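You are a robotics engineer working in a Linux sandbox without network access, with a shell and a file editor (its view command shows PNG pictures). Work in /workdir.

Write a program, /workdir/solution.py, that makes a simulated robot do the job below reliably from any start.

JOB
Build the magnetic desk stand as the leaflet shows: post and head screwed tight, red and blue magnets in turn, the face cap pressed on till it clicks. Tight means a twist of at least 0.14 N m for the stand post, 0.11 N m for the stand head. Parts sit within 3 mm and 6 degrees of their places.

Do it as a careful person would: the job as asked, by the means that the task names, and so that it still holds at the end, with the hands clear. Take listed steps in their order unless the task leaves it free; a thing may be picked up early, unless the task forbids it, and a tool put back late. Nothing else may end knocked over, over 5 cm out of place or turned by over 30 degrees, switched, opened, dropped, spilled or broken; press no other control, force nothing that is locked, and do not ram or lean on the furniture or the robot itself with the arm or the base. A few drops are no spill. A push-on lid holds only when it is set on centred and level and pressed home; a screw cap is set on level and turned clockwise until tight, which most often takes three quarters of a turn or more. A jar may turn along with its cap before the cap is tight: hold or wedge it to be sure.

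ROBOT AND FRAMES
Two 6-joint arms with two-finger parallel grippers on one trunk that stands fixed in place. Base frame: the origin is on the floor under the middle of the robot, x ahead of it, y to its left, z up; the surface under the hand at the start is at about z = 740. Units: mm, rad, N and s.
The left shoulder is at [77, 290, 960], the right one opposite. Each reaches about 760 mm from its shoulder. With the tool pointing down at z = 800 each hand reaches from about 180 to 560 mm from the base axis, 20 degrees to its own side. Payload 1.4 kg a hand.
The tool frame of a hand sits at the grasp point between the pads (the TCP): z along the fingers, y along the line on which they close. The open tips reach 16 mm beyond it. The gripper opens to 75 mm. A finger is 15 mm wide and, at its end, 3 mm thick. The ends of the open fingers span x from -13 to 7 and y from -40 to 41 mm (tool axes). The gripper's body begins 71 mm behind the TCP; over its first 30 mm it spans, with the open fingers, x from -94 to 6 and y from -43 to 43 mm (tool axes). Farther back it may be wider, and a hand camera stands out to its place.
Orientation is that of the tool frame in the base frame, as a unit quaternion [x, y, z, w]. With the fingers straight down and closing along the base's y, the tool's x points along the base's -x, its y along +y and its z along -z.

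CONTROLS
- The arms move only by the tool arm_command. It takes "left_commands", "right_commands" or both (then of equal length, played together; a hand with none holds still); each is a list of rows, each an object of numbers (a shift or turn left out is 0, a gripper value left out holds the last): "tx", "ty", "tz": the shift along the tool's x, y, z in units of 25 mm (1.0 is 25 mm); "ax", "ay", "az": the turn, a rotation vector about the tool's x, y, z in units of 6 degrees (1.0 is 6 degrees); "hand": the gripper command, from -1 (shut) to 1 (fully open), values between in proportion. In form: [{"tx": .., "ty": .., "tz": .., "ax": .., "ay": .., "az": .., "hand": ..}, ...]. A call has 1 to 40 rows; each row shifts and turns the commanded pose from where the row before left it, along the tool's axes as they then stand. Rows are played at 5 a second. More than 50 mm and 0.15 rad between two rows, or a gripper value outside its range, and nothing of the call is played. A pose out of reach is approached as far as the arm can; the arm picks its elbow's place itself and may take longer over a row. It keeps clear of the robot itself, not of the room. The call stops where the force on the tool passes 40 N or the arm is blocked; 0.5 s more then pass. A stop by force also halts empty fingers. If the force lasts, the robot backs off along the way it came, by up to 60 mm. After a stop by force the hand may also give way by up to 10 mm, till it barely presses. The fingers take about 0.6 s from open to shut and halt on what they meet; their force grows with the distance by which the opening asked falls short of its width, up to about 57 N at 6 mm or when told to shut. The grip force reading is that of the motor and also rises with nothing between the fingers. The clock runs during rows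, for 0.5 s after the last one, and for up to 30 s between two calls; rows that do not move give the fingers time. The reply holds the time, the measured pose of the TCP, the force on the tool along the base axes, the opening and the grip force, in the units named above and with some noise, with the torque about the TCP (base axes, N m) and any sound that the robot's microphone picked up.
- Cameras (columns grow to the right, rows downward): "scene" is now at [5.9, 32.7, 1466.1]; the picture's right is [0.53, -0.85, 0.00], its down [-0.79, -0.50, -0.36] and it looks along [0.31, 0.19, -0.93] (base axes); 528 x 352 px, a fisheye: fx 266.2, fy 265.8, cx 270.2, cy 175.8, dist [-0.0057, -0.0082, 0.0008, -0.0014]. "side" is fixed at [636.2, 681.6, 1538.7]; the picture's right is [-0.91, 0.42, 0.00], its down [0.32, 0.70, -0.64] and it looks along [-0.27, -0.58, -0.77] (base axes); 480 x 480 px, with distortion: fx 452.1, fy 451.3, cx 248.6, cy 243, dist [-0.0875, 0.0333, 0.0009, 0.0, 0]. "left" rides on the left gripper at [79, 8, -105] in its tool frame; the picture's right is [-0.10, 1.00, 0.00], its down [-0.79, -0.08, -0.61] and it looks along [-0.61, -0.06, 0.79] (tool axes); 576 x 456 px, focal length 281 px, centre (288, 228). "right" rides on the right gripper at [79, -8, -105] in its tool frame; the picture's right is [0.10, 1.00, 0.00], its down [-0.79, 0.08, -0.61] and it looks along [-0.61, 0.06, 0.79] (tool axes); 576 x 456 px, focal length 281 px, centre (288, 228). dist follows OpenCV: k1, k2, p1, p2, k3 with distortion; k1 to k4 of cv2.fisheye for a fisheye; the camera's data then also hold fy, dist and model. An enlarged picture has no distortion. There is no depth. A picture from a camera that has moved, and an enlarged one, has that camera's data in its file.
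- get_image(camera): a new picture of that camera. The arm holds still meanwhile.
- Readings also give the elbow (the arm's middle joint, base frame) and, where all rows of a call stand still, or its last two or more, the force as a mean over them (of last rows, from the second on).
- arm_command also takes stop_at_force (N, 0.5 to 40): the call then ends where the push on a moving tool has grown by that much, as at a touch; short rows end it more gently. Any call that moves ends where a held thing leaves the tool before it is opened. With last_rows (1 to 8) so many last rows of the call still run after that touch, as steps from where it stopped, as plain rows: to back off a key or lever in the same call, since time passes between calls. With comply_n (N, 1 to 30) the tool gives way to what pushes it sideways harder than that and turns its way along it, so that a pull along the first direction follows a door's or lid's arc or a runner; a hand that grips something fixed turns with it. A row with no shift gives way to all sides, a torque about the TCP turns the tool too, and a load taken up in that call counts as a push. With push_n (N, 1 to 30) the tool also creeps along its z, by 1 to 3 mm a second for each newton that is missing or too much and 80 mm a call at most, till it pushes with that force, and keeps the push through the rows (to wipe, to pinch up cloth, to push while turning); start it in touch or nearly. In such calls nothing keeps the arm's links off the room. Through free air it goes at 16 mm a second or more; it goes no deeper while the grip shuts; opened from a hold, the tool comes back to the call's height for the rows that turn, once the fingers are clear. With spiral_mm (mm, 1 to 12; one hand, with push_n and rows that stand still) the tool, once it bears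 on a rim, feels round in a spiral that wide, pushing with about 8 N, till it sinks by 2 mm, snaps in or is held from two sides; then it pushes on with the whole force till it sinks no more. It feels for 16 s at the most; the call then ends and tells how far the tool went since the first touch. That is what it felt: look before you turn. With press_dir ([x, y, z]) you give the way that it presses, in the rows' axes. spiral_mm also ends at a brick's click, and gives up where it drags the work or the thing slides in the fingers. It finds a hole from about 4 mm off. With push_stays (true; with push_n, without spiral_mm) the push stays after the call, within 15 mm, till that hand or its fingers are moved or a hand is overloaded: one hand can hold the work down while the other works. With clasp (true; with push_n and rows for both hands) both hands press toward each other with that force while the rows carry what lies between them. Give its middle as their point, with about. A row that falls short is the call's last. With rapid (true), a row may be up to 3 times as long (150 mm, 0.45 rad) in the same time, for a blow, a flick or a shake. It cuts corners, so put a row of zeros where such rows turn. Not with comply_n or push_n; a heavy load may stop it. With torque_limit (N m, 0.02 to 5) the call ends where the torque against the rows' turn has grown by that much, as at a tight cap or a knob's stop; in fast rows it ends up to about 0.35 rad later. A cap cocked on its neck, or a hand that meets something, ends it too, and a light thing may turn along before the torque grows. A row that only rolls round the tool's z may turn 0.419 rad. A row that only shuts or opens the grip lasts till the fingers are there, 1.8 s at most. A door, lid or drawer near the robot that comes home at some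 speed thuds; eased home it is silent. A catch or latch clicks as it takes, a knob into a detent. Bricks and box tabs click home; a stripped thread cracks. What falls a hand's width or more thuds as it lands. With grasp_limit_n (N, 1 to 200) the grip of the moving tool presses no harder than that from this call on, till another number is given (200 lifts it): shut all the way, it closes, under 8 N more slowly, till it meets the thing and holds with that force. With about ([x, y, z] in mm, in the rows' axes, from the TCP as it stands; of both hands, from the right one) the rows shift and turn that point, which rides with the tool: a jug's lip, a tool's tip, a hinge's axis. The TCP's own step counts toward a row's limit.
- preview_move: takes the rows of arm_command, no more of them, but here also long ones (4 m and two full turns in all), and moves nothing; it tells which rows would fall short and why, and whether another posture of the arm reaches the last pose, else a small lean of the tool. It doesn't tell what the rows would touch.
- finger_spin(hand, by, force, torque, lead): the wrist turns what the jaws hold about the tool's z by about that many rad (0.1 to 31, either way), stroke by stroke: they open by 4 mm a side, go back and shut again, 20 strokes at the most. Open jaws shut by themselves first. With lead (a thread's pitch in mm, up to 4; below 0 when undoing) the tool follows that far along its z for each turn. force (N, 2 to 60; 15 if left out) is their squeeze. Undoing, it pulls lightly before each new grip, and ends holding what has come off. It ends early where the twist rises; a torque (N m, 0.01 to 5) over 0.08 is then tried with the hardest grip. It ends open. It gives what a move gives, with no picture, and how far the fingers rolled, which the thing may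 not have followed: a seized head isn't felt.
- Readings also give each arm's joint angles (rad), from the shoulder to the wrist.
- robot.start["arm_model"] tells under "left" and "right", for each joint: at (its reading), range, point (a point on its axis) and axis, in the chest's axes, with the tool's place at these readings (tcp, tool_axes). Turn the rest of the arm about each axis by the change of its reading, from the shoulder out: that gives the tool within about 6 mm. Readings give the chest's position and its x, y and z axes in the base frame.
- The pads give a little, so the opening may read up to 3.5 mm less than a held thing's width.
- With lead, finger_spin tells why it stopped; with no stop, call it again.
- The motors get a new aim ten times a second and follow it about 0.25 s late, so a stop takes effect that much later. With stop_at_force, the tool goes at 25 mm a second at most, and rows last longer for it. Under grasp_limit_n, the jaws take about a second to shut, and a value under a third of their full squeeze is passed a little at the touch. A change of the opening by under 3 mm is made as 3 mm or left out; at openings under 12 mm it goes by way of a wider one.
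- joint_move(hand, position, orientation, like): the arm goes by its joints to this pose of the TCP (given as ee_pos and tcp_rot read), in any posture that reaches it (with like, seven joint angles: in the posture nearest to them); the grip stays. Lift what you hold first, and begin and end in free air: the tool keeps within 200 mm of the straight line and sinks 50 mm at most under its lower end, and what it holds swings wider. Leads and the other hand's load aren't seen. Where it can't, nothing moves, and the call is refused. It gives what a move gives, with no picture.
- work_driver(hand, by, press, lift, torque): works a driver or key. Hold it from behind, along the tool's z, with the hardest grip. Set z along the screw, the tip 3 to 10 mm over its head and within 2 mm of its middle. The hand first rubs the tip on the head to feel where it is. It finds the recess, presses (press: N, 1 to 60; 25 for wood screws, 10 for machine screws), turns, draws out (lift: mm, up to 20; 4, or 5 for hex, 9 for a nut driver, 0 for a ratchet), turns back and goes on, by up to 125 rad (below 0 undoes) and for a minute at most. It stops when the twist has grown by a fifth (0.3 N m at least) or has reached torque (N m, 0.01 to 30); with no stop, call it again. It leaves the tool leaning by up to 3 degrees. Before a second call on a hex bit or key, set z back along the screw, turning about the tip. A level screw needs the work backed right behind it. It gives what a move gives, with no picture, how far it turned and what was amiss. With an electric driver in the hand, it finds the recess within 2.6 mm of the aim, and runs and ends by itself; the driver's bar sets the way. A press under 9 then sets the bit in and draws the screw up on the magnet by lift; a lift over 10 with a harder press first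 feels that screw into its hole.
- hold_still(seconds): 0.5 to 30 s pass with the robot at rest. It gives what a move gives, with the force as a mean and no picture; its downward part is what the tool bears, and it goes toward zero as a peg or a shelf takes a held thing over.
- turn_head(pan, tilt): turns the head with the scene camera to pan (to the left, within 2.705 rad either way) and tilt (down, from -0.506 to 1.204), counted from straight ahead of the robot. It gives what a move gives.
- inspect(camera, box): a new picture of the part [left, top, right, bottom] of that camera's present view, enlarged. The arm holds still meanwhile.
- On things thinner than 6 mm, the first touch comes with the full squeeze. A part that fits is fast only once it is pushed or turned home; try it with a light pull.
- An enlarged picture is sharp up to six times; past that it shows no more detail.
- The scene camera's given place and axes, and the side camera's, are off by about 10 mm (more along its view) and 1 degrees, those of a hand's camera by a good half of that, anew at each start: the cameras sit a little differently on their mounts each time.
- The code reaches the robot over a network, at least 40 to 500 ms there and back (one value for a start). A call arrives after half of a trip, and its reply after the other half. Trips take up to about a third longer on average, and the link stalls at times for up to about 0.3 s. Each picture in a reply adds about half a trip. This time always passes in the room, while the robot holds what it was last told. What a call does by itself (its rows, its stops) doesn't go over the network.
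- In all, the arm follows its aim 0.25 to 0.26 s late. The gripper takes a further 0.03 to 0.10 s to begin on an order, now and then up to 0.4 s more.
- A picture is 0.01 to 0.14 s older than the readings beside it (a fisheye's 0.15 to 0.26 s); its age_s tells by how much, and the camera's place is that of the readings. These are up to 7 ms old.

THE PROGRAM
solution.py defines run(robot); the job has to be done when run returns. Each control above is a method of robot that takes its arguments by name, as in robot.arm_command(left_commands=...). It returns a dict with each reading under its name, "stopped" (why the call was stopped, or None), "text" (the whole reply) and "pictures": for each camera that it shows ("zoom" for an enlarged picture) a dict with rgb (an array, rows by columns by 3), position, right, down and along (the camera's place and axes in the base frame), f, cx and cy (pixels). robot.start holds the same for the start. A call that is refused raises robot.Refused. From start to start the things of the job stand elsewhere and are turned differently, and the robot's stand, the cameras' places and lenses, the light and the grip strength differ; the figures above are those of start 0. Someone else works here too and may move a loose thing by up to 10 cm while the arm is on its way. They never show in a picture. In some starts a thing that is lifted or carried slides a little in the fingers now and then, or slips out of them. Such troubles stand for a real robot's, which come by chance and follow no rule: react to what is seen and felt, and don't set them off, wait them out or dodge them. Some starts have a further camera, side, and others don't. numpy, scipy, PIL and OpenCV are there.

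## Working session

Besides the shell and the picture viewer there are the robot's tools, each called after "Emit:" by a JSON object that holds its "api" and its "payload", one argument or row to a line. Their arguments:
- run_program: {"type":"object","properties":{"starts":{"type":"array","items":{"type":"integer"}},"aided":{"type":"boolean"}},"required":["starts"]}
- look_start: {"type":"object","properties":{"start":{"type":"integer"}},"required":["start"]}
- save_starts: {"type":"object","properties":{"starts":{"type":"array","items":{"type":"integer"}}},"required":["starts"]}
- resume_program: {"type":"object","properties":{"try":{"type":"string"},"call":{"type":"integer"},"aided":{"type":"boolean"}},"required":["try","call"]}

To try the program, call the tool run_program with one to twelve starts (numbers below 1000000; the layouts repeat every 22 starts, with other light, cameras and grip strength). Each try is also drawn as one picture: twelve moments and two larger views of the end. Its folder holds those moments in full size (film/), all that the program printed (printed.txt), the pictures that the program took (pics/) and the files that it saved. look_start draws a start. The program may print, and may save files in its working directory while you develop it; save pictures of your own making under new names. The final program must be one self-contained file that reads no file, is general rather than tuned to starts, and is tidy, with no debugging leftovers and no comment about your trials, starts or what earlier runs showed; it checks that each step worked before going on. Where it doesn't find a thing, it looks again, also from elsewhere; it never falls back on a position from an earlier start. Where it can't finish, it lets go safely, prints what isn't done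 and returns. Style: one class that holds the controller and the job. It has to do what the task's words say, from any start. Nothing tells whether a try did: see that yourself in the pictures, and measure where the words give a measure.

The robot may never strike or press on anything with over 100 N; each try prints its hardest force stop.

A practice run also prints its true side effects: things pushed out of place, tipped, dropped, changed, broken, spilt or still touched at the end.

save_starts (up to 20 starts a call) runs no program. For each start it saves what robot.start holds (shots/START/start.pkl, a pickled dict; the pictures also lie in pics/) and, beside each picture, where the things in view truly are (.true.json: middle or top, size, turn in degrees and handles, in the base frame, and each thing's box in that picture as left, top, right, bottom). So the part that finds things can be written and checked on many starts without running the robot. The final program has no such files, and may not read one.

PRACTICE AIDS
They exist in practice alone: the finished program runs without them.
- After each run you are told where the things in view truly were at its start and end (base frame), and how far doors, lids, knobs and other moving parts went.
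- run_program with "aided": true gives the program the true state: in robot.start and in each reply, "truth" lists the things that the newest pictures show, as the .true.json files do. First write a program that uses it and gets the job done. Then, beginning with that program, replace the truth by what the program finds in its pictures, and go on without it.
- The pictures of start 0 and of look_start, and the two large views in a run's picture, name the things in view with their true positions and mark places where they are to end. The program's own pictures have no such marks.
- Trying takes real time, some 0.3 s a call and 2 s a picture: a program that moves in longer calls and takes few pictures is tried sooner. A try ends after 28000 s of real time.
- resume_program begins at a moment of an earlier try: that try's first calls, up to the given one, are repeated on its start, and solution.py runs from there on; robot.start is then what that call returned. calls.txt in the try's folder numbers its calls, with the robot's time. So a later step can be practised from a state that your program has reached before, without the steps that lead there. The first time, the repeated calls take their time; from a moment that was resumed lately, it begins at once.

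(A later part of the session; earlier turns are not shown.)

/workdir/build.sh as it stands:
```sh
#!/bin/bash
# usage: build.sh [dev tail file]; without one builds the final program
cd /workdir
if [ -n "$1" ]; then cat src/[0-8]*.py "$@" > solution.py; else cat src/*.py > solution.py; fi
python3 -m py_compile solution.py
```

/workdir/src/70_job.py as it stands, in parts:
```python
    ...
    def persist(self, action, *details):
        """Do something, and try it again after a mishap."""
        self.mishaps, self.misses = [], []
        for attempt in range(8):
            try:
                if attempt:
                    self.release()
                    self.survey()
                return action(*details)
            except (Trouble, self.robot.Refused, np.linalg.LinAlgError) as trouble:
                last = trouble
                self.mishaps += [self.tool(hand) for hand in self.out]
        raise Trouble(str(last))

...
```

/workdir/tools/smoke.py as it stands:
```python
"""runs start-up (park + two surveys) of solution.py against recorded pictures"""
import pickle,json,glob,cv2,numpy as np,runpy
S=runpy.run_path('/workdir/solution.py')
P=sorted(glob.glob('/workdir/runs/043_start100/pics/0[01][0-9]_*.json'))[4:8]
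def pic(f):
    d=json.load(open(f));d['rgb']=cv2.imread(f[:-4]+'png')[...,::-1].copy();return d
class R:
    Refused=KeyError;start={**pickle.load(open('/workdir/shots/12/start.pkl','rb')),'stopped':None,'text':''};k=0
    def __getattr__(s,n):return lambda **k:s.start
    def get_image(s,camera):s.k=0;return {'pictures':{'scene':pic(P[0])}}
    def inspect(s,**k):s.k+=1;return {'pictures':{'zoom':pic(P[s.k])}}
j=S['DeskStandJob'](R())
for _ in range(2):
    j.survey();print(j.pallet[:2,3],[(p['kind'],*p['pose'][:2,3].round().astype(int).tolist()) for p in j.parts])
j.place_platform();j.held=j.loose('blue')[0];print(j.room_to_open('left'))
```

```bash
cd /workdir && sed -i 's/except (Trouble, self.robot.Refused, np.linalg.LinAlgError) as trouble/except (Trouble, self.robot.Refused, ValueError) as trouble/' src/70_job.py && ./build.sh && python3 tools/smoke.py | cut -c1-120 && awk 'length>120' src/*.py; python3 -m pyflakes solution.py 2>&1 | head; grep -n "open(\|pickle\|truth\|say(" solution.py | head; wc solution.py; rm -rf backup_047; cp -r src backup_047
```

```text
[506.84130859  -6.54385376] [('foot', 548, -7), ('cover', 602, 339), ('head', 546, -195), ('cap', 670, -272), ('ballast'
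[506.92665406  -6.45855454] [('foot', 548, -7), ('cover', 602, 339), ('head', 546, -195), ('cap', 669, -272), ('ballast'
4
python3.13: No module named pyflakes
1756:    def room_to_open(self, hand):
1769:        self.let_go(hand, self.room_to_open(hand), 25)
  2022  14123 107603 solution.py
```

Emit:
{"api": "run_program", "payload": {
  "starts": [200,201,202,203,204,205,206,207,208,209,210,211]
}}

```text
start 200: the program ran to its end; ended at 1780 s after 901 calls; force stops 0; side effects: none; picture: runs/047_start200/film.png
truly, at the start (base frame, mm): ballast weight middle [295.0, 235.0, 759.0], turned -87.0 degrees; ballast weight middle [360.0, 235.0, 759.0], turned -94.0 degrees; foot cover middle [409.0, 428.0, 764.0], turned -118.0 degrees; trim ring middle [315.0, 365.0, 757.0], turned -90.0 degrees; red magnet middle [442.0, 176.0, 758.0], turned 128.0 degrees; blue magnet middle [247.0, 145.0, 758.0], turned -106.0 degrees; red magnet middle [299.0, -120.0, 758.0], turned -17.0 degrees; blue magnet middle [261.0, 15.0, 758.0], turned -84.0 degrees; red magnet middle [350.0, -166.0, 758.0], turned -90.0 degrees; blue magnet middle [290.0, -166.0, 758.0], turned -90.0 degrees; stand post middle [465.0, 235.0, 800.0], turned -90.0 degrees; stand head middle [221.0, 80.0, 755.0], turned 62.0 degrees; face cap middle [465.0, -165.0, 760.0], turned -90.0 degrees; desk stand pallet middle [390.0, 100.0, 751.0], turned -90.0 degrees; stand foot middle [430.0, 100.0, 780.0], turned -90.0 degrees; desk stand leaflet middle [708.0, 95.0, 873.0], turned -84.0 degrees
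truly, at the end (base frame, mm): ballast weight middle [397.0, 107.0, 763.0], turned -95.0 degrees; ballast weight middle [443.0, 103.0, 763.0], turned -95.0 degrees; foot cover middle [421.0, 105.0, 774.0], turned 176.0 degrees; trim ring middle [420.0, 105.0, 792.0], turned -152.0 degrees; red magnet middle [417.0, 122.0, 907.0], turned 43.0 degrees; blue magnet middle [404.0, 110.0, 907.0], turned -113.0 degrees; red magnet middle [408.0, 93.0, 907.0], turned 9.0 degrees; blue magnet middle [434.0, 117.0, 907.0], turned -50.0 degrees; red magnet middle [439.0, 100.0, 907.0], turned -65.0 degrees; blue magnet middle [425.0, 87.0, 907.0], turned -15.0 degrees; stand post middle [421.0, 105.0, 845.0], turned -136.0 degrees; stand head middle [421.0, 105.0, 894.0], turned 14.0 degrees; face cap middle [421.0, 105.0, 909.0], turned -70.0 degrees
The desk stand is built.

start 201: the program ran to its end; ended at 2006 s after 960 calls; force stops 0; side effects: none; picture: runs/047_start201/film.png
truly, at the start (base frame, mm): ballast weight middle [345.0, 135.0, 759.0], turned -87.0 degrees; ballast weight middle [410.0, 135.0, 759.0], turned -94.0 degrees; foot cover middle [478.0, 293.0, 764.0], turned 71.0 degrees; trim ring middle [365.0, 265.0, 757.0], turned -90.0 degrees; red magnet middle [585.0, 34.0, 758.0], turned 152.0 degrees; blue magnet middle [335.0, 34.0, 758.0], turned 154.0 degrees; red magnet middle [508.0, -72.0, 758.0], turned -45.0 degrees; blue magnet middle [431.0, -132.0, 758.0], turned 158.0 degrees; red magnet middle [400.0, -266.0, 758.0], turned -90.0 degrees; blue magnet middle [340.0, -266.0, 758.0], turned -90.0 degrees; stand post middle [515.0, 135.0, 800.0], turned -90.0 degrees; stand head middle [486.0, -217.0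, 763.0], turned 93.0 degrees; face cap middle [547.0, -291.0, 760.0], turned -90.0 degrees; desk stand pallet middle [440.0, 0.0, 751.0], turned -90.0 degrees; stand foot middle [480.0, 0.0, 780.0], turned -90.0 degrees; desk stand leaflet middle [718.0, -1.0, 873.0], turned -87.0 degrees
truly, at the end (base frame, mm): ballast weight middle [466.0, -1.0, 763.0], turned -98.0 degrees; ballast weight middle [511.0, -8.0, 763.0], turned -98.0 degrees; foot cover middle [489.0, -5.0, 774.0], turned 20.0 degrees; trim ring middle [489.0, -5.0, 792.0], turned -127.0 degrees; red magnet middle [485.0, -23.0, 907.0], turned 159.0 degrees; blue magnet middle [493.0, 12.0, 907.0], turned -179.0 degrees; red magnet middle [476.0, 7.0, 907.0], turned -39.0 degrees; blue magnet middle [471.0, -10.0, 907.0], turned 133.0 degrees; red magnet middle [506.0, 0.0, 907.0], turned -73.0 degrees; blue magnet middle [502.0, -17.0, 907.0], turned -14.0 degrees; stand post middle [489.0, -5.0, 845.0], turned -135.0 degrees; stand head middle [489.0, -5.0, 894.0], turned 107.0 degrees; face cap middle [489.0, -5.0, 909.0], turned -48.0 degrees
The desk stand is built.

start 202: the program ran to its end; ended at 1738 s after 895 calls; force stops 0; side effects: none; picture: runs/047_start202/film.png
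truly, at the start (base frame, mm): ballast weight middle [345.0, 185.0, 759.0], turned -87.0 degrees; ballast weight middle [410.0, 185.0, 759.0], turned -94.0 degrees; foot cover middle [458.0, 350.0, 764.0], turned -5.0 degrees; trim ring middle [365.0, 315.0, 757.0], turned -90.0 degrees; red magnet middle [301.0, -2.0, 758.0], turned 76.0 degrees; blue magnet middle [555.0, 2.0, 758.0], turned -70.0 degrees; red magnet middle [584.0, 68.0, 758.0], turned -68.0 degrees; blue magnet middle [370.0, -103.0, 758.0], turned -26.0 degrees; red magnet middle [400.0, -216.0, 758.0], turned -90.0 degrees; blue magnet middle [340.0, -216.0, 758.0], turned -90.0 degrees; stand post middle [515.0, 185.0, 800.0], turned -90.0 degrees; stand head middle [549.0, -128.0, 763.0], turned 178.0 degrees; face cap middle [538.0, -225.0, 760.0], turned -5.0 degrees; desk stand pallet middle [440.0, 50.0, 751.0], turned -90.0 degrees; stand foot middle [480.0, 50.0, 780.0], turned -90.0 degrees
truly, at the end (base frame, mm): ballast weight middle [464.0, 57.0, 763.0], turned -97.0 degrees; ballast weight middle [510.0, 52.0, 763.0], turned -97.0 degrees; foot cover middle [488.0, 54.0, 774.0], turned -53.0 degrees; trim ring middle [487.0, 55.0, 792.0], turned -139.0 degrees; red magnet middle [492.0, 37.0, 907.0], turned 102.0 degrees; blue magnet middle [484.0, 72.0, 907.0], turned -27.0 degrees; red magnet middle [501.0, 66.0, 907.0], turned -35.0 degrees; blue magnet middle [505.0, 49.0, 907.0], turned 18.0 degrees; red magnet middle [470.0, 60.0, 907.0], turned -65.0 degrees; blue magnet middle [475.0, 41.0, 907.0], turned -76.0 degrees; stand post middle [488.0, 54.0, 845.0], turned -127.0 degrees; stand head middle [488.0, 54.0, 894.0], turned -166.0 degrees; face cap middle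 [488.0, 54.0, 909.0], turned 25.0 degrees
The desk stand is built.

start 203: the program ran to its end; ended at 1862 s after 978 calls; force stops 0; side effects: none; picture: runs/047_start203/film.png
truly, at the start (base frame, mm): ballast weight middle [295.0, 185.0, 759.0], turned -87.0 degrees; ballast weight middle [360.0, 185.0, 759.0], turned -94.0 degrees; foot cover middle [457.0, 408.0, 763.0], turned -142.0 degrees; trim ring middle [315.0, 315.0, 757.0], turned -90.0 degrees; red magnet middle [241.0, -132.0, 758.0], turned 79.0 degrees; blue magnet middle [532.0, -125.0, 758.0], turned -122.0 degrees; red magnet middle [226.0, 136.0, 746.0], turned 94.0 degrees; blue magnet middle [265.0, 57.0, 758.0], turned -18.0 degrees; red magnet middle [350.0, -216.0, 758.0], turned -90.0 degrees; blue magnet middle [290.0, -216.0, 758.0], turned -90.0 degrees; stand post middle [465.0, 185.0, 800.0], turned -90.0 degrees; stand head middle [429.0, -102.0, 763.0], turned -43.0 degrees; face cap middle [465.0, -215.0, 760.0], turned -90.0 degrees; desk stand pallet middle [390.0, 50.0, 751.0], turned -90.0 degrees; stand foot middle [430.0, 50.0, 780.0], turned -90.0 degrees; desk stand leaflet middle [683.0, 129.0, 873.0], turned -82.0 degrees
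truly, at the end (base frame, mm): ballast weight middle [405.0, 55.0, 763.0], turned -95.0 degrees; ballast weight middle [451.0, 51.0, 763.0], turned -95.0 degrees; foot cover middle [429.0, 52.0, 774.0], turned 143.0 degrees; trim ring middle [428.0, 53.0, 792.0], turned -138.0 degrees; red magnet middle [445.0, 46.0, 907.0], turned 128.0 degrees; blue magnet middle [412.0, 60.0, 907.0], turned -75.0 degrees; red magnet middle [415.0, 42.0, 907.0], turned 13.0 degrees; blue magnet middle [443.0, 63.0, 907.0], turned -3.0 degrees; red magnet middle [426.0, 71.0, 907.0], turned -54.0 degrees; blue magnet middle [431.0, 34.0, 907.0], turned -23.0 degrees; stand post middle [429.0, 53.0, 845.0], turned -128.0 degrees; stand head middle [429.0, 53.0, 894.0], turned -52.0 degrees; face cap middle [429.0, 53.0, 909.0], turned -59.0 degrees; blue t-shirt middle [557.0, 653.0, 784.0], its own corners (two of the hem, then the upper outer ends) [[463.0, 645.0, 743.0], [567.0, 671.0, 742.0], [476.0, 528.0, 752.0], [489.0, 712.0, 741.0]], the middle of its top edge [666.0, 621.0, 744.0], 12% lying open
The desk stand is built.

start 204: the program ran to its end; ended at 2048 s after 1039 calls; force stops 0; side effects: none; picture: runs/047_start204/film.png
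truly, at the start (base frame, mm): ballast weight middle [445.0, 235.0, 759.0], turned -87.0 degrees; ballast weight middle [510.0, 235.0, 759.0], turned -94.0 degrees; foot cover middle [569.0, 453.0, 764.0], turned 141.0 degrees; trim ring middle [465.0, 365.0, 757.0], turned -90.0 degrees; red magnet middle [457.0, -37.0, 758.0], turned 111.0 degrees; blue magnet middle [675.0, -92.0, 758.0], turned 127.0 degrees; red magnet middle [380.0, 156.0, 746.0], turned 88.0 degrees; blue magnet middle [384.0, 44.0, 746.0], turned 88.0 degrees; red magnet middle [500.0, -166.0, 758.0], turned -90.0 degrees; blue magnet middle [440.0, -166.0, 758.0], turned -90.0 degrees; stand post middle [615.0, 235.0, 800.0], turned -90.0 degrees; stand head middle [595.0, -24.0, 763.0], turned 178.0 degrees; face cap middle [711.0, -191.0, 755.0], turned 77.0 degrees
truly, at the end (base frame, mm): ballast weight middle [552.0, 95.0, 763.0], turned -97.0 degrees; ballast weight middle [597.0, 89.0, 763.0], turned -97.0 degrees; foot cover middle [575.0, 93.0, 774.0], turned 84.0 degrees; trim ring middle [575.0, 92.0, 792.0], turned -122.0 degrees; red magnet middle [574.0, 111.0, 907.0], turned 125.0 degrees; blue magnet middle [577.0, 75.0, 907.0], turned 119.0 degrees; red magnet middle [592.0, 85.0, 907.0], turned -43.0 degrees; blue magnet middle [590.0, 102.0, 907.0], turned -169.0 degrees; red magnet middle [560.0, 82.0, 907.0], turned -67.0 degrees; blue magnet middle [559.0, 100.0, 907.0], turned -86.0 degrees; stand post middle [575.0, 92.0, 845.0], turned -115.0 degrees; stand head middle [575.0, 92.0, 894.0], turned -176.0 degrees; face cap middle [575.0, 92.0, 909.0], turned 93.0 degrees
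The desk stand is built.

start 205: the program ran to its end; ended at 1813 s after 978 calls; force stops 0; side effects: none; picture: runs/047_start205/film.png
truly, at the start (base frame, mm): ballast weight middle [345.0, 185.0, 759.0], turned -87.0 degrees; ballast weight middle [410.0, 185.0, 759.0], turned -94.0 degrees; foot cover middle [513.0, 380.0, 764.0], turned 39.0 degrees; trim ring middle [365.0, 315.0, 757.0], turned -90.0 degrees; red magnet middle [299.0, -129.0, 758.0], turned 13.0 degrees; blue magnet middle [374.0, -201.0, 758.0], turned 92.0 degrees; red magnet middle [550.0, -2.0, 758.0], turned -79.0 degrees; blue magnet middle [306.0, 39.0, 758.0], turned -81.0 degrees; red magnet middle [400.0, -216.0, 758.0], turned -90.0 degrees; blue magnet middle [340.0, -216.0, 758.0], turned -90.0 degrees; stand post middle [515.0, 185.0, 800.0], turned -90.0 degrees; stand head middle [471.0, -168.0, 763.0], turned 36.0 degrees; face cap middle [567.0, -246.0, 760.0], turned 119.0 degrees; desk stand pallet middle [440.0, 50.0, 751.0], turned -90.0 degrees; stand foot middle [480.0, 50.0, 780.0], turned -90.0 degrees
truly, at the end (base frame, mm): ballast weight middle [457.0, 54.0, 763.0], turned -98.0 degrees; ballast weight middle [503.0, 47.0, 763.0], turned -98.0 degrees; foot cover middle [480.0, 50.0, 774.0], turned -15.0 degrees; trim ring middle [480.0, 50.0, 792.0], turned -130.0 degrees; red magnet middle [486.0, 67.0, 907.0], turned 48.0 degrees; blue magnet middle [498.0, 54.0, 907.0], turned 77.0 degrees; red magnet middle [463.0, 46.0, 907.0], turned -84.0 degrees; blue magnet middle [468.0, 63.0, 907.0], turned -93.0 degrees; red magnet middle [493.0, 37.0, 907.0], turned -68.0 degrees; blue magnet middle [475.0, 32.0, 907.0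], turned -46.0 degrees; stand post middle [481.0, 50.0, 845.0], turned -120.0 degrees; stand head middle [481.0, 50.0, 894.0], turned 43.0 degrees; face cap middle [481.0, 50.0, 909.0], turned 158.0 degrees
The desk stand is built.

start 206: the program ran to its end; ended at 1944 s after 931 calls; force stops 0; side effects: none; picture: runs/047_start206/film.png
truly, at the start (base frame, mm): ballast weight middle [295.0, 285.0, 759.0], turned -87.0 degrees; ballast weight middle [360.0, 285.0, 759.0], turned -94.0 degrees; foot cover middle [415.0, 457.0, 764.0], turned 61.0 degrees; trim ring middle [315.0, 415.0, 757.0], turned -90.0 degrees; red magnet middle [537.0, -30.0, 758.0], turned -101.0 degrees; blue magnet middle [347.0, -32.0, 758.0], turned -16.0 degrees; red magnet middle [266.0, 8.0, 758.0], turned 21.0 degrees; blue magnet middle [295.0, 131.0, 758.0], turned -137.0 degrees; red magnet middle [350.0, -116.0, 758.0], turned -90.0 degrees; blue magnet middle [290.0, -116.0, 758.0], turned -90.0 degrees; stand post middle [465.0, 285.0, 800.0], turned -90.0 degrees; stand head middle [437.0, -68.0, 763.0], turned 129.0 degrees; face cap middle [553.0, -158.0, 756.0], turned 153.0 degrees; desk stand pallet middle [390.0, 150.0, 751.0], turned -90.0 degrees; stand foot middle [430.0, 150.0, 780.0], turned -90.0 degrees; desk stand leaflet middle [689.0, 240.0, 873.0], turned -95.0 degrees
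truly, at the end (base frame, mm): ballast weight middle [404.0, 156.0, 763.0], turned -99.0 degrees; ballast weight middle [449.0, 149.0, 763.0], turned -99.0 degrees; foot cover middle [427.0, 153.0, 774.0], turned 38.0 degrees; trim ring middle [427.0, 153.0, 792.0], turned -145.0 degrees; red magnet middle [444.0, 147.0, 907.0], turned -119.0 degrees; blue magnet middle [431.0, 135.0, 907.0], turned 47.0 degrees; red magnet middle [422.0, 171.0, 907.0], turned 63.0 degrees; blue magnet middle [440.0, 164.0, 907.0], turned -144.0 degrees; red magnet middle [413.0, 140.0, 907.0], turned -56.0 degrees; blue magnet middle [409.0, 157.0, 907.0], turned -137.0 degrees; stand post middle [427.0, 153.0, 845.0], turned -133.0 degrees; stand head middle [427.0, 153.0, 894.0], turned 133.0 degrees; face cap middle [427.0, 153.0, 909.0], turned -155.0 degrees; desk stand pallet middle [390.0, 150.0, 751.0], turned -90.0 degrees; stand foot middle [427.0, 153.0, 780.0], turned -99.0 degrees
The desk stand is built.

start 207: the program ran to its end; ended at 1911 s after 972 calls; force stops 0; side effects: none; picture: runs/047_start207/film.png
truly, at the start (base frame, mm): ballast weight middle [295.0, 185.0, 759.0], turned -87.0 degrees; ballast weight middle [360.0, 185.0, 759.0], turned -94.0 degrees; foot cover middle [418.0, 368.0, 764.0], turned 38.0 degrees; trim ring middle [315.0, 315.0, 757.0], turned -90.0 degrees; red magnet middle [496.0, -70.0, 758.0], turned -85.0 degrees; blue magnet middle [367.0, -122.0, 758.0], turned 5.0 degrees; red magnet middle [466.0, -35.0, 758.0], turned 15.0 degrees; blue magnet middle [247.0, -102.0, 758.0], turned 154.0 degrees; red magnet middle [350.0, -216.0, 758.0], turned -90.0 degrees; blue magnet middle [290.0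, -216.0, 758.0], turned -90.0 degrees; stand post middle [465.0, 185.0, 800.0], turned -90.0 degrees; stand head middle [429.0, -126.0, 763.0], turned -51.0 degrees; face cap middle [520.0, -218.0, 760.0], turned -85.0 degrees; desk stand pallet middle [390.0, 50.0, 751.0], turned -90.0 degrees; stand foot middle [430.0, 50.0, 780.0], turned -90.0 degrees; desk stand leaflet middle [684.0, 69.0, 873.0], turned -94.0 degrees
truly, at the end (base frame, mm): ballast weight middle [455.0, 50.0, 763.0], turned -96.0 degrees; ballast weight middle [409.0, 55.0, 763.0], turned -96.0 degrees; foot cover middle [432.0, 52.0, 774.0], turned -14.0 degrees; trim ring middle [432.0, 52.0, 792.0], turned -140.0 degrees; red magnet middle [415.0, 57.0, 907.0], turned -70.0 degrees; blue magnet middle [428.0, 70.0, 907.0], turned 80.0 degrees; red magnet middle [445.0, 64.0, 907.0], turned -15.0 degrees; blue magnet middle [420.0, 39.0, 907.0], turned 179.0 degrees; red magnet middle [437.0, 34.0, 907.0], turned -51.0 degrees; blue magnet middle [449.0, 47.0, 907.0], turned -135.0 degrees; stand post middle [432.0, 52.0, 845.0], turned -132.0 degrees; stand head middle [432.0, 52.0, 894.0], turned -46.0 degrees; face cap middle [432.0, 52.0, 909.0], turned -55.0 degrees; blue t-shirt middle [557.0, 653.0, 784.0], its own corners (two of the hem, then the upper outer ends) [[463.0, 645.0, 743.0], [567.0, 671.0, 742.0], [476.0, 528.0, 752.0], [489.0, 712.0, 741.0]], the middle of its top edge [666.0, 621.0, 744.0], 12% lying open
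The desk stand is built.

start 208: the program ran to its end; ended at 2060 s after 1031 calls; force stops 0; side effects: none; picture: runs/047_start208/film.png
truly, at the start (base frame, mm): ballast weight middle [245.0, 185.0, 759.0], turned -87.0 degrees; ballast weight middle [310.0, 185.0, 759.0], turned -94.0 degrees; foot cover middle [423.0, 368.0, 764.0], turned -14.0 degrees; trim ring middle [265.0, 315.0, 757.0], turned -90.0 degrees; red magnet middle [472.0, 30.0, 758.0], turned 131.0 degrees; blue magnet middle [489.0, -204.0, 758.0], turned 163.0 degrees; red magnet middle [226.0, -29.0, 758.0], turned -85.0 degrees; blue magnet middle [205.0, 17.0, 758.0], turned -81.0 degrees; red magnet middle [300.0, -216.0, 758.0], turned -90.0 degrees; blue magnet middle [240.0, -216.0, 758.0], turned -90.0 degrees; stand post middle [415.0, 185.0, 800.0], turned -90.0 degrees; stand head middle [430.0, -98.0, 763.0], turned -95.0 degrees; face cap middle [415.0, -215.0, 760.0], turned -90.0 degrees; stand foot middle [380.0, 50.0, 780.0], turned -90.0 degrees; desk stand pallet middle [340.0, 50.0, 751.0], turned -90.0 degrees; desk stand leaflet middle [644.0, 102.0, 873.0], turned -94.0 degrees
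truly, at the end (base frame, mm): ballast weight middle [352.0, 50.0, 763.0], turned -98.0 degrees; ballast weight middle [397.0, 43.0, 763.0], turned -98.0 degrees; foot cover middle [375.0, 46.0, 774.0], turned -70.0 degrees; trim ring middle [375.0, 46.0, 792.0], turned 148.0 degrees; red magnet middle [392.0, 50.0, 907.0], turned 130.0 degrees; blue magnet middle [357.0, 43.0, 907.0], turned -94.0 degrees; red magnet middle [369.0, 29.0, 907.0], turned -121.0 degrees; blue magnet middle [387.0, 33.0, 907.0], turned -7.0 degrees; red magnet middle [363.0, 59.0, 907.0], turned -68.0 degrees; blue magnet middle [381.0, 64.0, 907.0], turned -7.0 degrees; stand post middle [375.0, 46.0, 845.0], turned -130.0 degrees; stand head middle [375.0, 46.0, 894.0], turned -78.0 degrees; face cap middle [375.0, 46.0, 909.0], turned -74.0 degrees; blue t-shirt middle [506.0, 653.0, 784.0], its own corners (two of the hem, then the upper outer ends) [[413.0, 645.0, 743.0], [517.0, 671.0, 742.0], [426.0, 528.0, 752.0], [438.0, 712.0, 741.0]], the middle of its top edge [616.0, 622.0, 744.0], 12% lying open
The desk stand is built.

start 209: the program ran to its end; ended at 3133 s after 1269 calls; force stops 0; side effects: none; picture: runs/047_start209/film.png
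truly, at the start (base frame, mm): ballast weight middle [295.0, 135.0, 759.0], turned -87.0 degrees; ballast weight middle [360.0, 135.0, 759.0], turned -94.0 degrees; foot cover middle [455.0, 265.0, 764.0], turned -90.0 degrees; trim ring middle [315.0, 265.0, 757.0], turned -90.0 degrees; red magnet middle [295.0, 63.0, 758.0], turned 163.0 degrees; blue magnet middle [397.0, -246.0, 758.0], turned -23.0 degrees; red magnet middle [259.0, -195.0, 758.0], turned 69.0 degrees; blue magnet middle [343.0, -133.0, 758.0], turned 144.0 degrees; red magnet middle [350.0, -266.0, 758.0], turned -90.0 degrees; blue magnet middle [290.0, -266.0, 758.0], turned -90.0 degrees; stand post middle [465.0, 135.0, 800.0], turned -90.0 degrees; stand head middle [258.0, -105.0, 763.0], turned 119.0 degrees; face cap middle [551.0, -278.0, 757.0], turned 41.0 degrees; desk stand pallet middle [390.0, 0.0, 751.0], turned -90.0 degrees; stand foot middle [430.0, 0.0, 780.0], turned -90.0 degrees
truly, at the end (base frame, mm): ballast weight middle [409.0, 0.0, 763.0], turned -98.0 degrees; ballast weight middle [454.0, -5.0, 763.0], turned -98.0 degrees; foot cover middle [432.0, -3.0, 774.0], turned -138.0 degrees; trim ring middle [432.0, -3.0, 792.0], turned -121.0 degrees; red magnet middle [429.0, 14.0, 907.0], turned 162.0 degrees; blue magnet middle [436.0, -20.0, 907.0], turned -9.0 degrees; red magnet middle [419.0, -15.0, 907.0], turned 99.0 degrees; blue magnet middle [415.0, 3.0, 907.0], turned -176.0 degrees; red magnet middle [449.0, -9.0, 907.0], turned -57.0 degrees; blue magnet middle [446.0, 9.0, 907.0], turned -62.0 degrees; stand post middle [432.0, -3.0, 845.0], turned 80.0 degrees; stand head middle [432.0, -3.0, 894.0], turned 132.0 degrees; face cap middle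 [432.0, -3.0, 909.0], turned 83.0 degrees; blue t-shirt middle [557.0, 603.0, 784.0], its own corners (two of the hem, then the upper outer ends) [[463.0, 595.0, 743.0], [567.0, 621.0, 742.0], [476.0, 478.0, 752.0], [489.0, 662.0, 741.0]], the middle of its top edge [666.0, 571.0, 744.0], 12% lying open
The desk stand is built.

start 210: the program ran to its end; ended at 1970 s after 965 calls; force stops 0; side effects: none; picture: runs/047_start210/film.png
truly, at the start (base frame, mm): ballast weight middle [395.0, 135.0, 759.0], turned -87.0 degrees; ballast weight middle [460.0, 135.0, 759.0], turned -94.0 degrees; foot cover middle [583.0, 346.0, 764.0], turned 68.0 degrees; trim ring middle [415.0, 265.0, 757.0], turned -90.0 degrees; red magnet middle [435.0, -234.0, 758.0], turned 127.0 degrees; blue magnet middle [386.0, -229.0, 758.0], turned 179.0 degrees; red magnet middle [356.0, -179.0, 758.0], turned -164.0 degrees; blue magnet middle [330.0, 15.0, 746.0], turned -90.0 degrees; red magnet middle [450.0, -266.0, 758.0], turned -90.0 degrees; blue magnet middle [390.0, -266.0, 758.0], turned -90.0 degrees; stand post middle [565.0, 135.0, 800.0], turned -90.0 degrees; stand head middle [531.0, -188.0, 763.0], turned -167.0 degrees; face cap middle [656.0, -264.0, 756.0], turned 26.0 degrees; desk stand pallet middle [490.0, 0.0, 751.0], turned -90.0 degrees; stand foot middle [530.0, 0.0, 780.0], turned -90.0 degrees
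truly, at the end (base frame, mm): ballast weight middle [550.0, -30.0, 763.0], turned -109.0 degrees; ballast weight middle [507.0, -15.0, 763.0], turned -108.0 degrees; foot cover middle [529.0, -23.0, 774.0], turned 19.0 degrees; trim ring middle [529.0, -23.0, 792.0], turned -123.0 degrees; red magnet middle [534.0, -40.0, 907.0], turned 143.0 degrees; blue magnet middle [517.0, -35.0, 907.0], turned -176.0 degrees; red magnet middle [512.0, -17.0, 907.0], turned -159.0 degrees; blue magnet middle [547.0, -27.0, 907.0], turned 110.0 degrees; red magnet middle [542.0, -9.0, 907.0], turned -54.0 degrees; blue magnet middle [524.0, -5.0, 907.0], turned -74.0 degrees; stand post middle [529.0, -22.0, 845.0], turned -131.0 degrees; stand head middle [529.0, -22.0, 894.0], turned -165.0 degrees; face cap middle [529.0, -22.0, 909.0], turned 61.0 degrees
The desk stand is built.

start 211: the program ran to its end; ended at 1881 s after 951 calls; force stops 0; side effects: none; picture: runs/047_start211/film.png
truly, at the start (base frame, mm): ballast weight middle [395.0, 235.0, 759.0], turned -87.0 degrees; ballast weight middle [460.0, 235.0, 759.0], turned -94.0 degrees; foot cover middle [534.0, 410.0, 764.0], turned 35.0 degrees; trim ring middle [415.0, 365.0, 757.0], turned -90.0 degrees; red magnet middle [613.0, -61.0, 758.0], turned -75.0 degrees; blue magnet middle [657.0, 29.0, 746.0], turned -169.0 degrees; red magnet middle [626.0, -32.0, 758.0], turned 173.0 degrees; blue magnet middle [486.0, -58.0, 758.0], turned 108.0 degrees; red magnet middle [450.0, -166.0, 758.0], turned -90.0 degrees; blue magnet middle [390.0, -166.0, 758.0], turned -90.0 degrees; stand post middle [565.0, 235.0, 800.0], turned -90.0 degrees; stand head middle [389.0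, -94.0, 763.0], turned -161.0 degrees; face cap middle [588.0, -209.0, 760.0], turned -140.0 degrees; desk stand pallet middle [490.0, 100.0, 751.0], turned -90.0 degrees; stand foot middle [530.0, 100.0, 780.0], turned -90.0 degrees
truly, at the end (base frame, mm): ballast weight middle [498.0, 97.0, 763.0], turned -98.0 degrees; ballast weight middle [544.0, 89.0, 763.0], turned -98.0 degrees; foot cover middle [522.0, 93.0, 774.0], turned -15.0 degrees; trim ring middle [521.0, 93.0, 792.0], turned -135.0 degrees; red magnet middle [540.0, 94.0, 907.0], turned -72.0 degrees; blue magnet middle [503.0, 92.0, 907.0], turned 106.0 degrees; red magnet middle [512.0, 108.0, 907.0], turned -175.0 degrees; blue magnet middle [532.0, 78.0, 907.0], turned 144.0 degrees; red magnet middle [513.0, 78.0, 907.0], turned -66.0 degrees; blue magnet middle [530.0, 110.0, 907.0], turned -56.0 degrees; stand post middle [522.0, 93.0, 845.0], turned -135.0 degrees; stand head middle [522.0, 93.0, 894.0], turned -146.0 degrees; face cap middle [522.0, 93.0, 909.0], turned -111.0 degrees
The desk stand is built.
```

```bash
cd /workdir; for d in runs/047_*; do echo "$d surveys: $(grep -c turn_head $d/calls.txt) at $(grep turn_head $d/calls.txt | cut -d' ' -f1 | tr '\n' ' ')"; done; ls runs/047_start209; ls runs/047_start209/pics | wc -l; ls runs/047_start209/pics | head -8; cut -d' ' -f4- runs/047_start209/calls.txt | sort | uniq -c; cat runs/047_start209/printed.txt | cut -c1-200; cat runs/047_start209/pics/050_*.json
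```

```text
runs/047_start200 surveys: 3 at 5 38 76 
runs/047_start201 surveys: 4 at 5 43 79 681 
runs/047_start202 surveys: 3 at 5 44 82 
runs/047_start203 surveys: 4 at 5 42 80 94 
runs/047_start204 surveys: 3 at 5 35 67 
runs/047_start205 surveys: 3 at 5 36 75 
runs/047_start206 surveys: 4 at 5 37 74 148 
runs/047_start207 surveys: 5 at 5 42 80 134 763 
runs/047_start208 surveys: 4 at 5 42 77 970 
runs/047_start209 surveys: 8 at 5 43 81 133 267 333 387 441 
runs/047_start210 surveys: 3 at 5 36 68 
runs/047_start211 surveys: 4 at 5 36 74 819 
calls.txt
film
film.png
pics
printed.txt
solution.py
444
000_left.json
000_left.png
000_right.json
000_right.png
000_scene.json
000_scene.png
000_side.json
000_side.png
   1035 arm_command
      8 get_image
      8 hold_still
    210 inspect
      8 turn_head
The desk stand is built.cat: 'runs/047_start209/pics/050_*.json': No such file or directory
```

View /workdir/runs/047_start209/film.png

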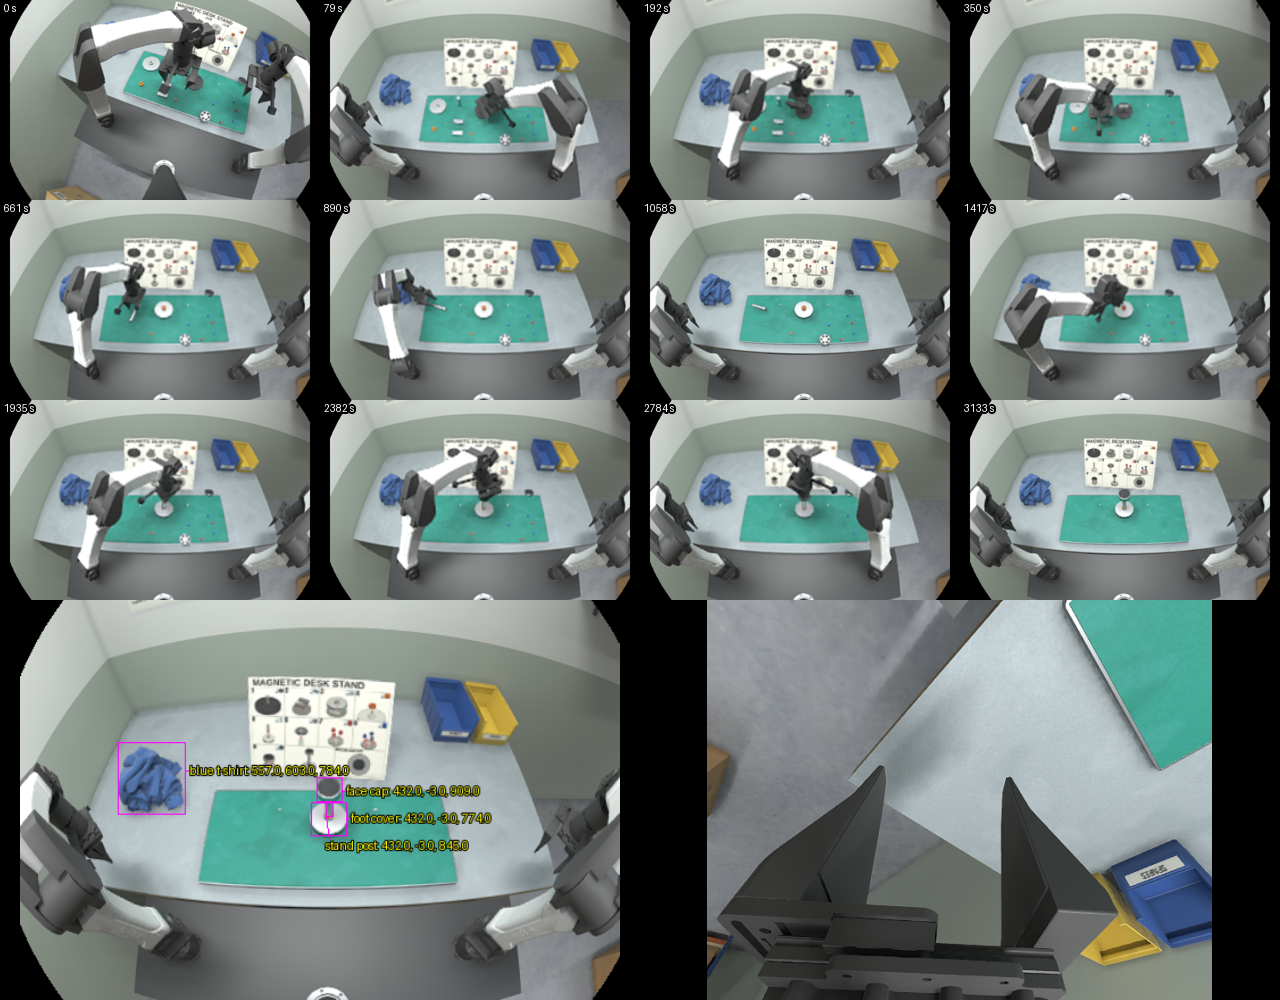

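```bash
cd /workdir && ls runs/047_start209/pics/*.png | sed 's/.*\///' | sort -n | awk -F_ '$1>225 && $1<520' | tr '\n' ' '; echo; sed -n '235,275p' runs/047_start209/calls.txt | awk '{printf "%s:%s:%s ", $1,$2,substr($4,1,3)}'; cat tools/mont.py
```

```text
228_zoom.png 232_zoom.png 238_zoom.png 241_zoom.png 247_zoom.png 251_zoom.png 256_zoom.png 270_zoom.png 273_zoom.png 282_zoom.png 287_zoom.png 292_zoom.png 295_zoom.png 299_zoom.png 311_scene.png 312_zoom.png 313_zoom.png 314_zoom.png 317_zoom.png 322_zoom.png 326_zoom.png 332_zoom.png 341_zoom.png 346_zoom.png 352_zoom.png 357_zoom.png 363_zoom.png 368_zoom.png 374_zoom.png 382_scene.png 383_zoom.png 384_zoom.png 385_zoom.png 388_zoom.png 394_zoom.png 399_zoom.png 404_zoom.png 410_zoom.png 415_zoom.png 421_zoom.png 426_zoom.png 431_zoom.png 440_scene.png 441_zoom.png 442_zoom.png 443_zoom.png 446_zoom.png 451_zoom.png 457_zoom.png 462_zoom.png 467_zoom.png 473_zoom.png 478_zoom.png 483_zoom.png 489_zoom.png 497_scene.png 498_zoom.png 499_zoom.png 500_zoom.png 503_zoom.png 509_zoom.png 517_zoom.png 
235:549.9:arm 236:551.8:arm 237:553.6:arm 238:555.4:arm 239:557.1:arm 240:558.9:arm 241:561.6:arm 242:562.0:ins 243:567.3:arm 244:571.7:arm 245:576.3:arm 246:576.8:ins 247:579.7:arm 248:581.1:arm 249:582.8:arm 250:585.4:arm 251:585.9:ins 252:589.3:arm 253:591.9:arm 254:592.4:ins 255:595.1:arm 256:598.4:arm 257:598.9:ins 258:601.2:arm 259:603.0:arm 260:604.7:arm 261:607.0:arm 262:609.6:arm 263:611.5:arm 264:614.9:arm 265:617.2:arm 266:622.0:arm 267:623.5:tur 268:624.9:hol 269:625.4:get 270:626.1:ins 271:626.7:ins 272:627.3:ins 273:643.3:arm 274:648.3:arm 275:648.8:ins import sys,glob
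from PIL import Image,ImageDraw
def mont(files,cols=3,w=576,out='/workdir/v/m.png'):
    ims=[Image.open(f).convert('RGB') if isinstance(f,str) else Image.fromarray(f) for f in files]
    ims=[i.resize((w,int(i.height*w/i.width)),Image.LANCZOS) if i.width!=w else i for i in ims]
    h=max(i.height for i in ims);n=len(ims)
    W=Image.new('RGB',(w*min(cols,n),h*((n+cols-1)//cols)))
    for k,i in enumerate(ims):
        if isinstance(files[k],str): ImageDraw.Draw(i).text((3,3),files[k].split('/')[-1],fill=(255,255,0))
        W.paste(i,((k%cols)*w,(k//cols)*h))
    W.save(out)
if __name__=='__main__':
    mont(sys.argv[3:],int(sys.argv[1]),int(sys.argv[2]))
```

```bash
cd /workdir/runs/047_start209/pics && python3 /workdir/tools/mont.py 6 256 $(for n in 282 287 292 295 299 314 317 322 326 332 341 346 352 357 363 368 374 385 388 394 399 404 410 415 421 426 431 443 503 509; do echo ${n}_zoom.png; done); ls *.png | sort -n | awk -F_ '$1>500 && $1<640' | tr '\n' ' '
```

```text
503_zoom.png 509_zoom.png 517_zoom.png 525_zoom.png 539_zoom.png 548_zoom.png 551_zoom.png 559_zoom.png 563_zoom.png 568_zoom.png 571_zoom.png 574_zoom.png 587_zoom.png 599_zoom.png 609_zoom.png 618_zoom.png 632_zoom.png 
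```

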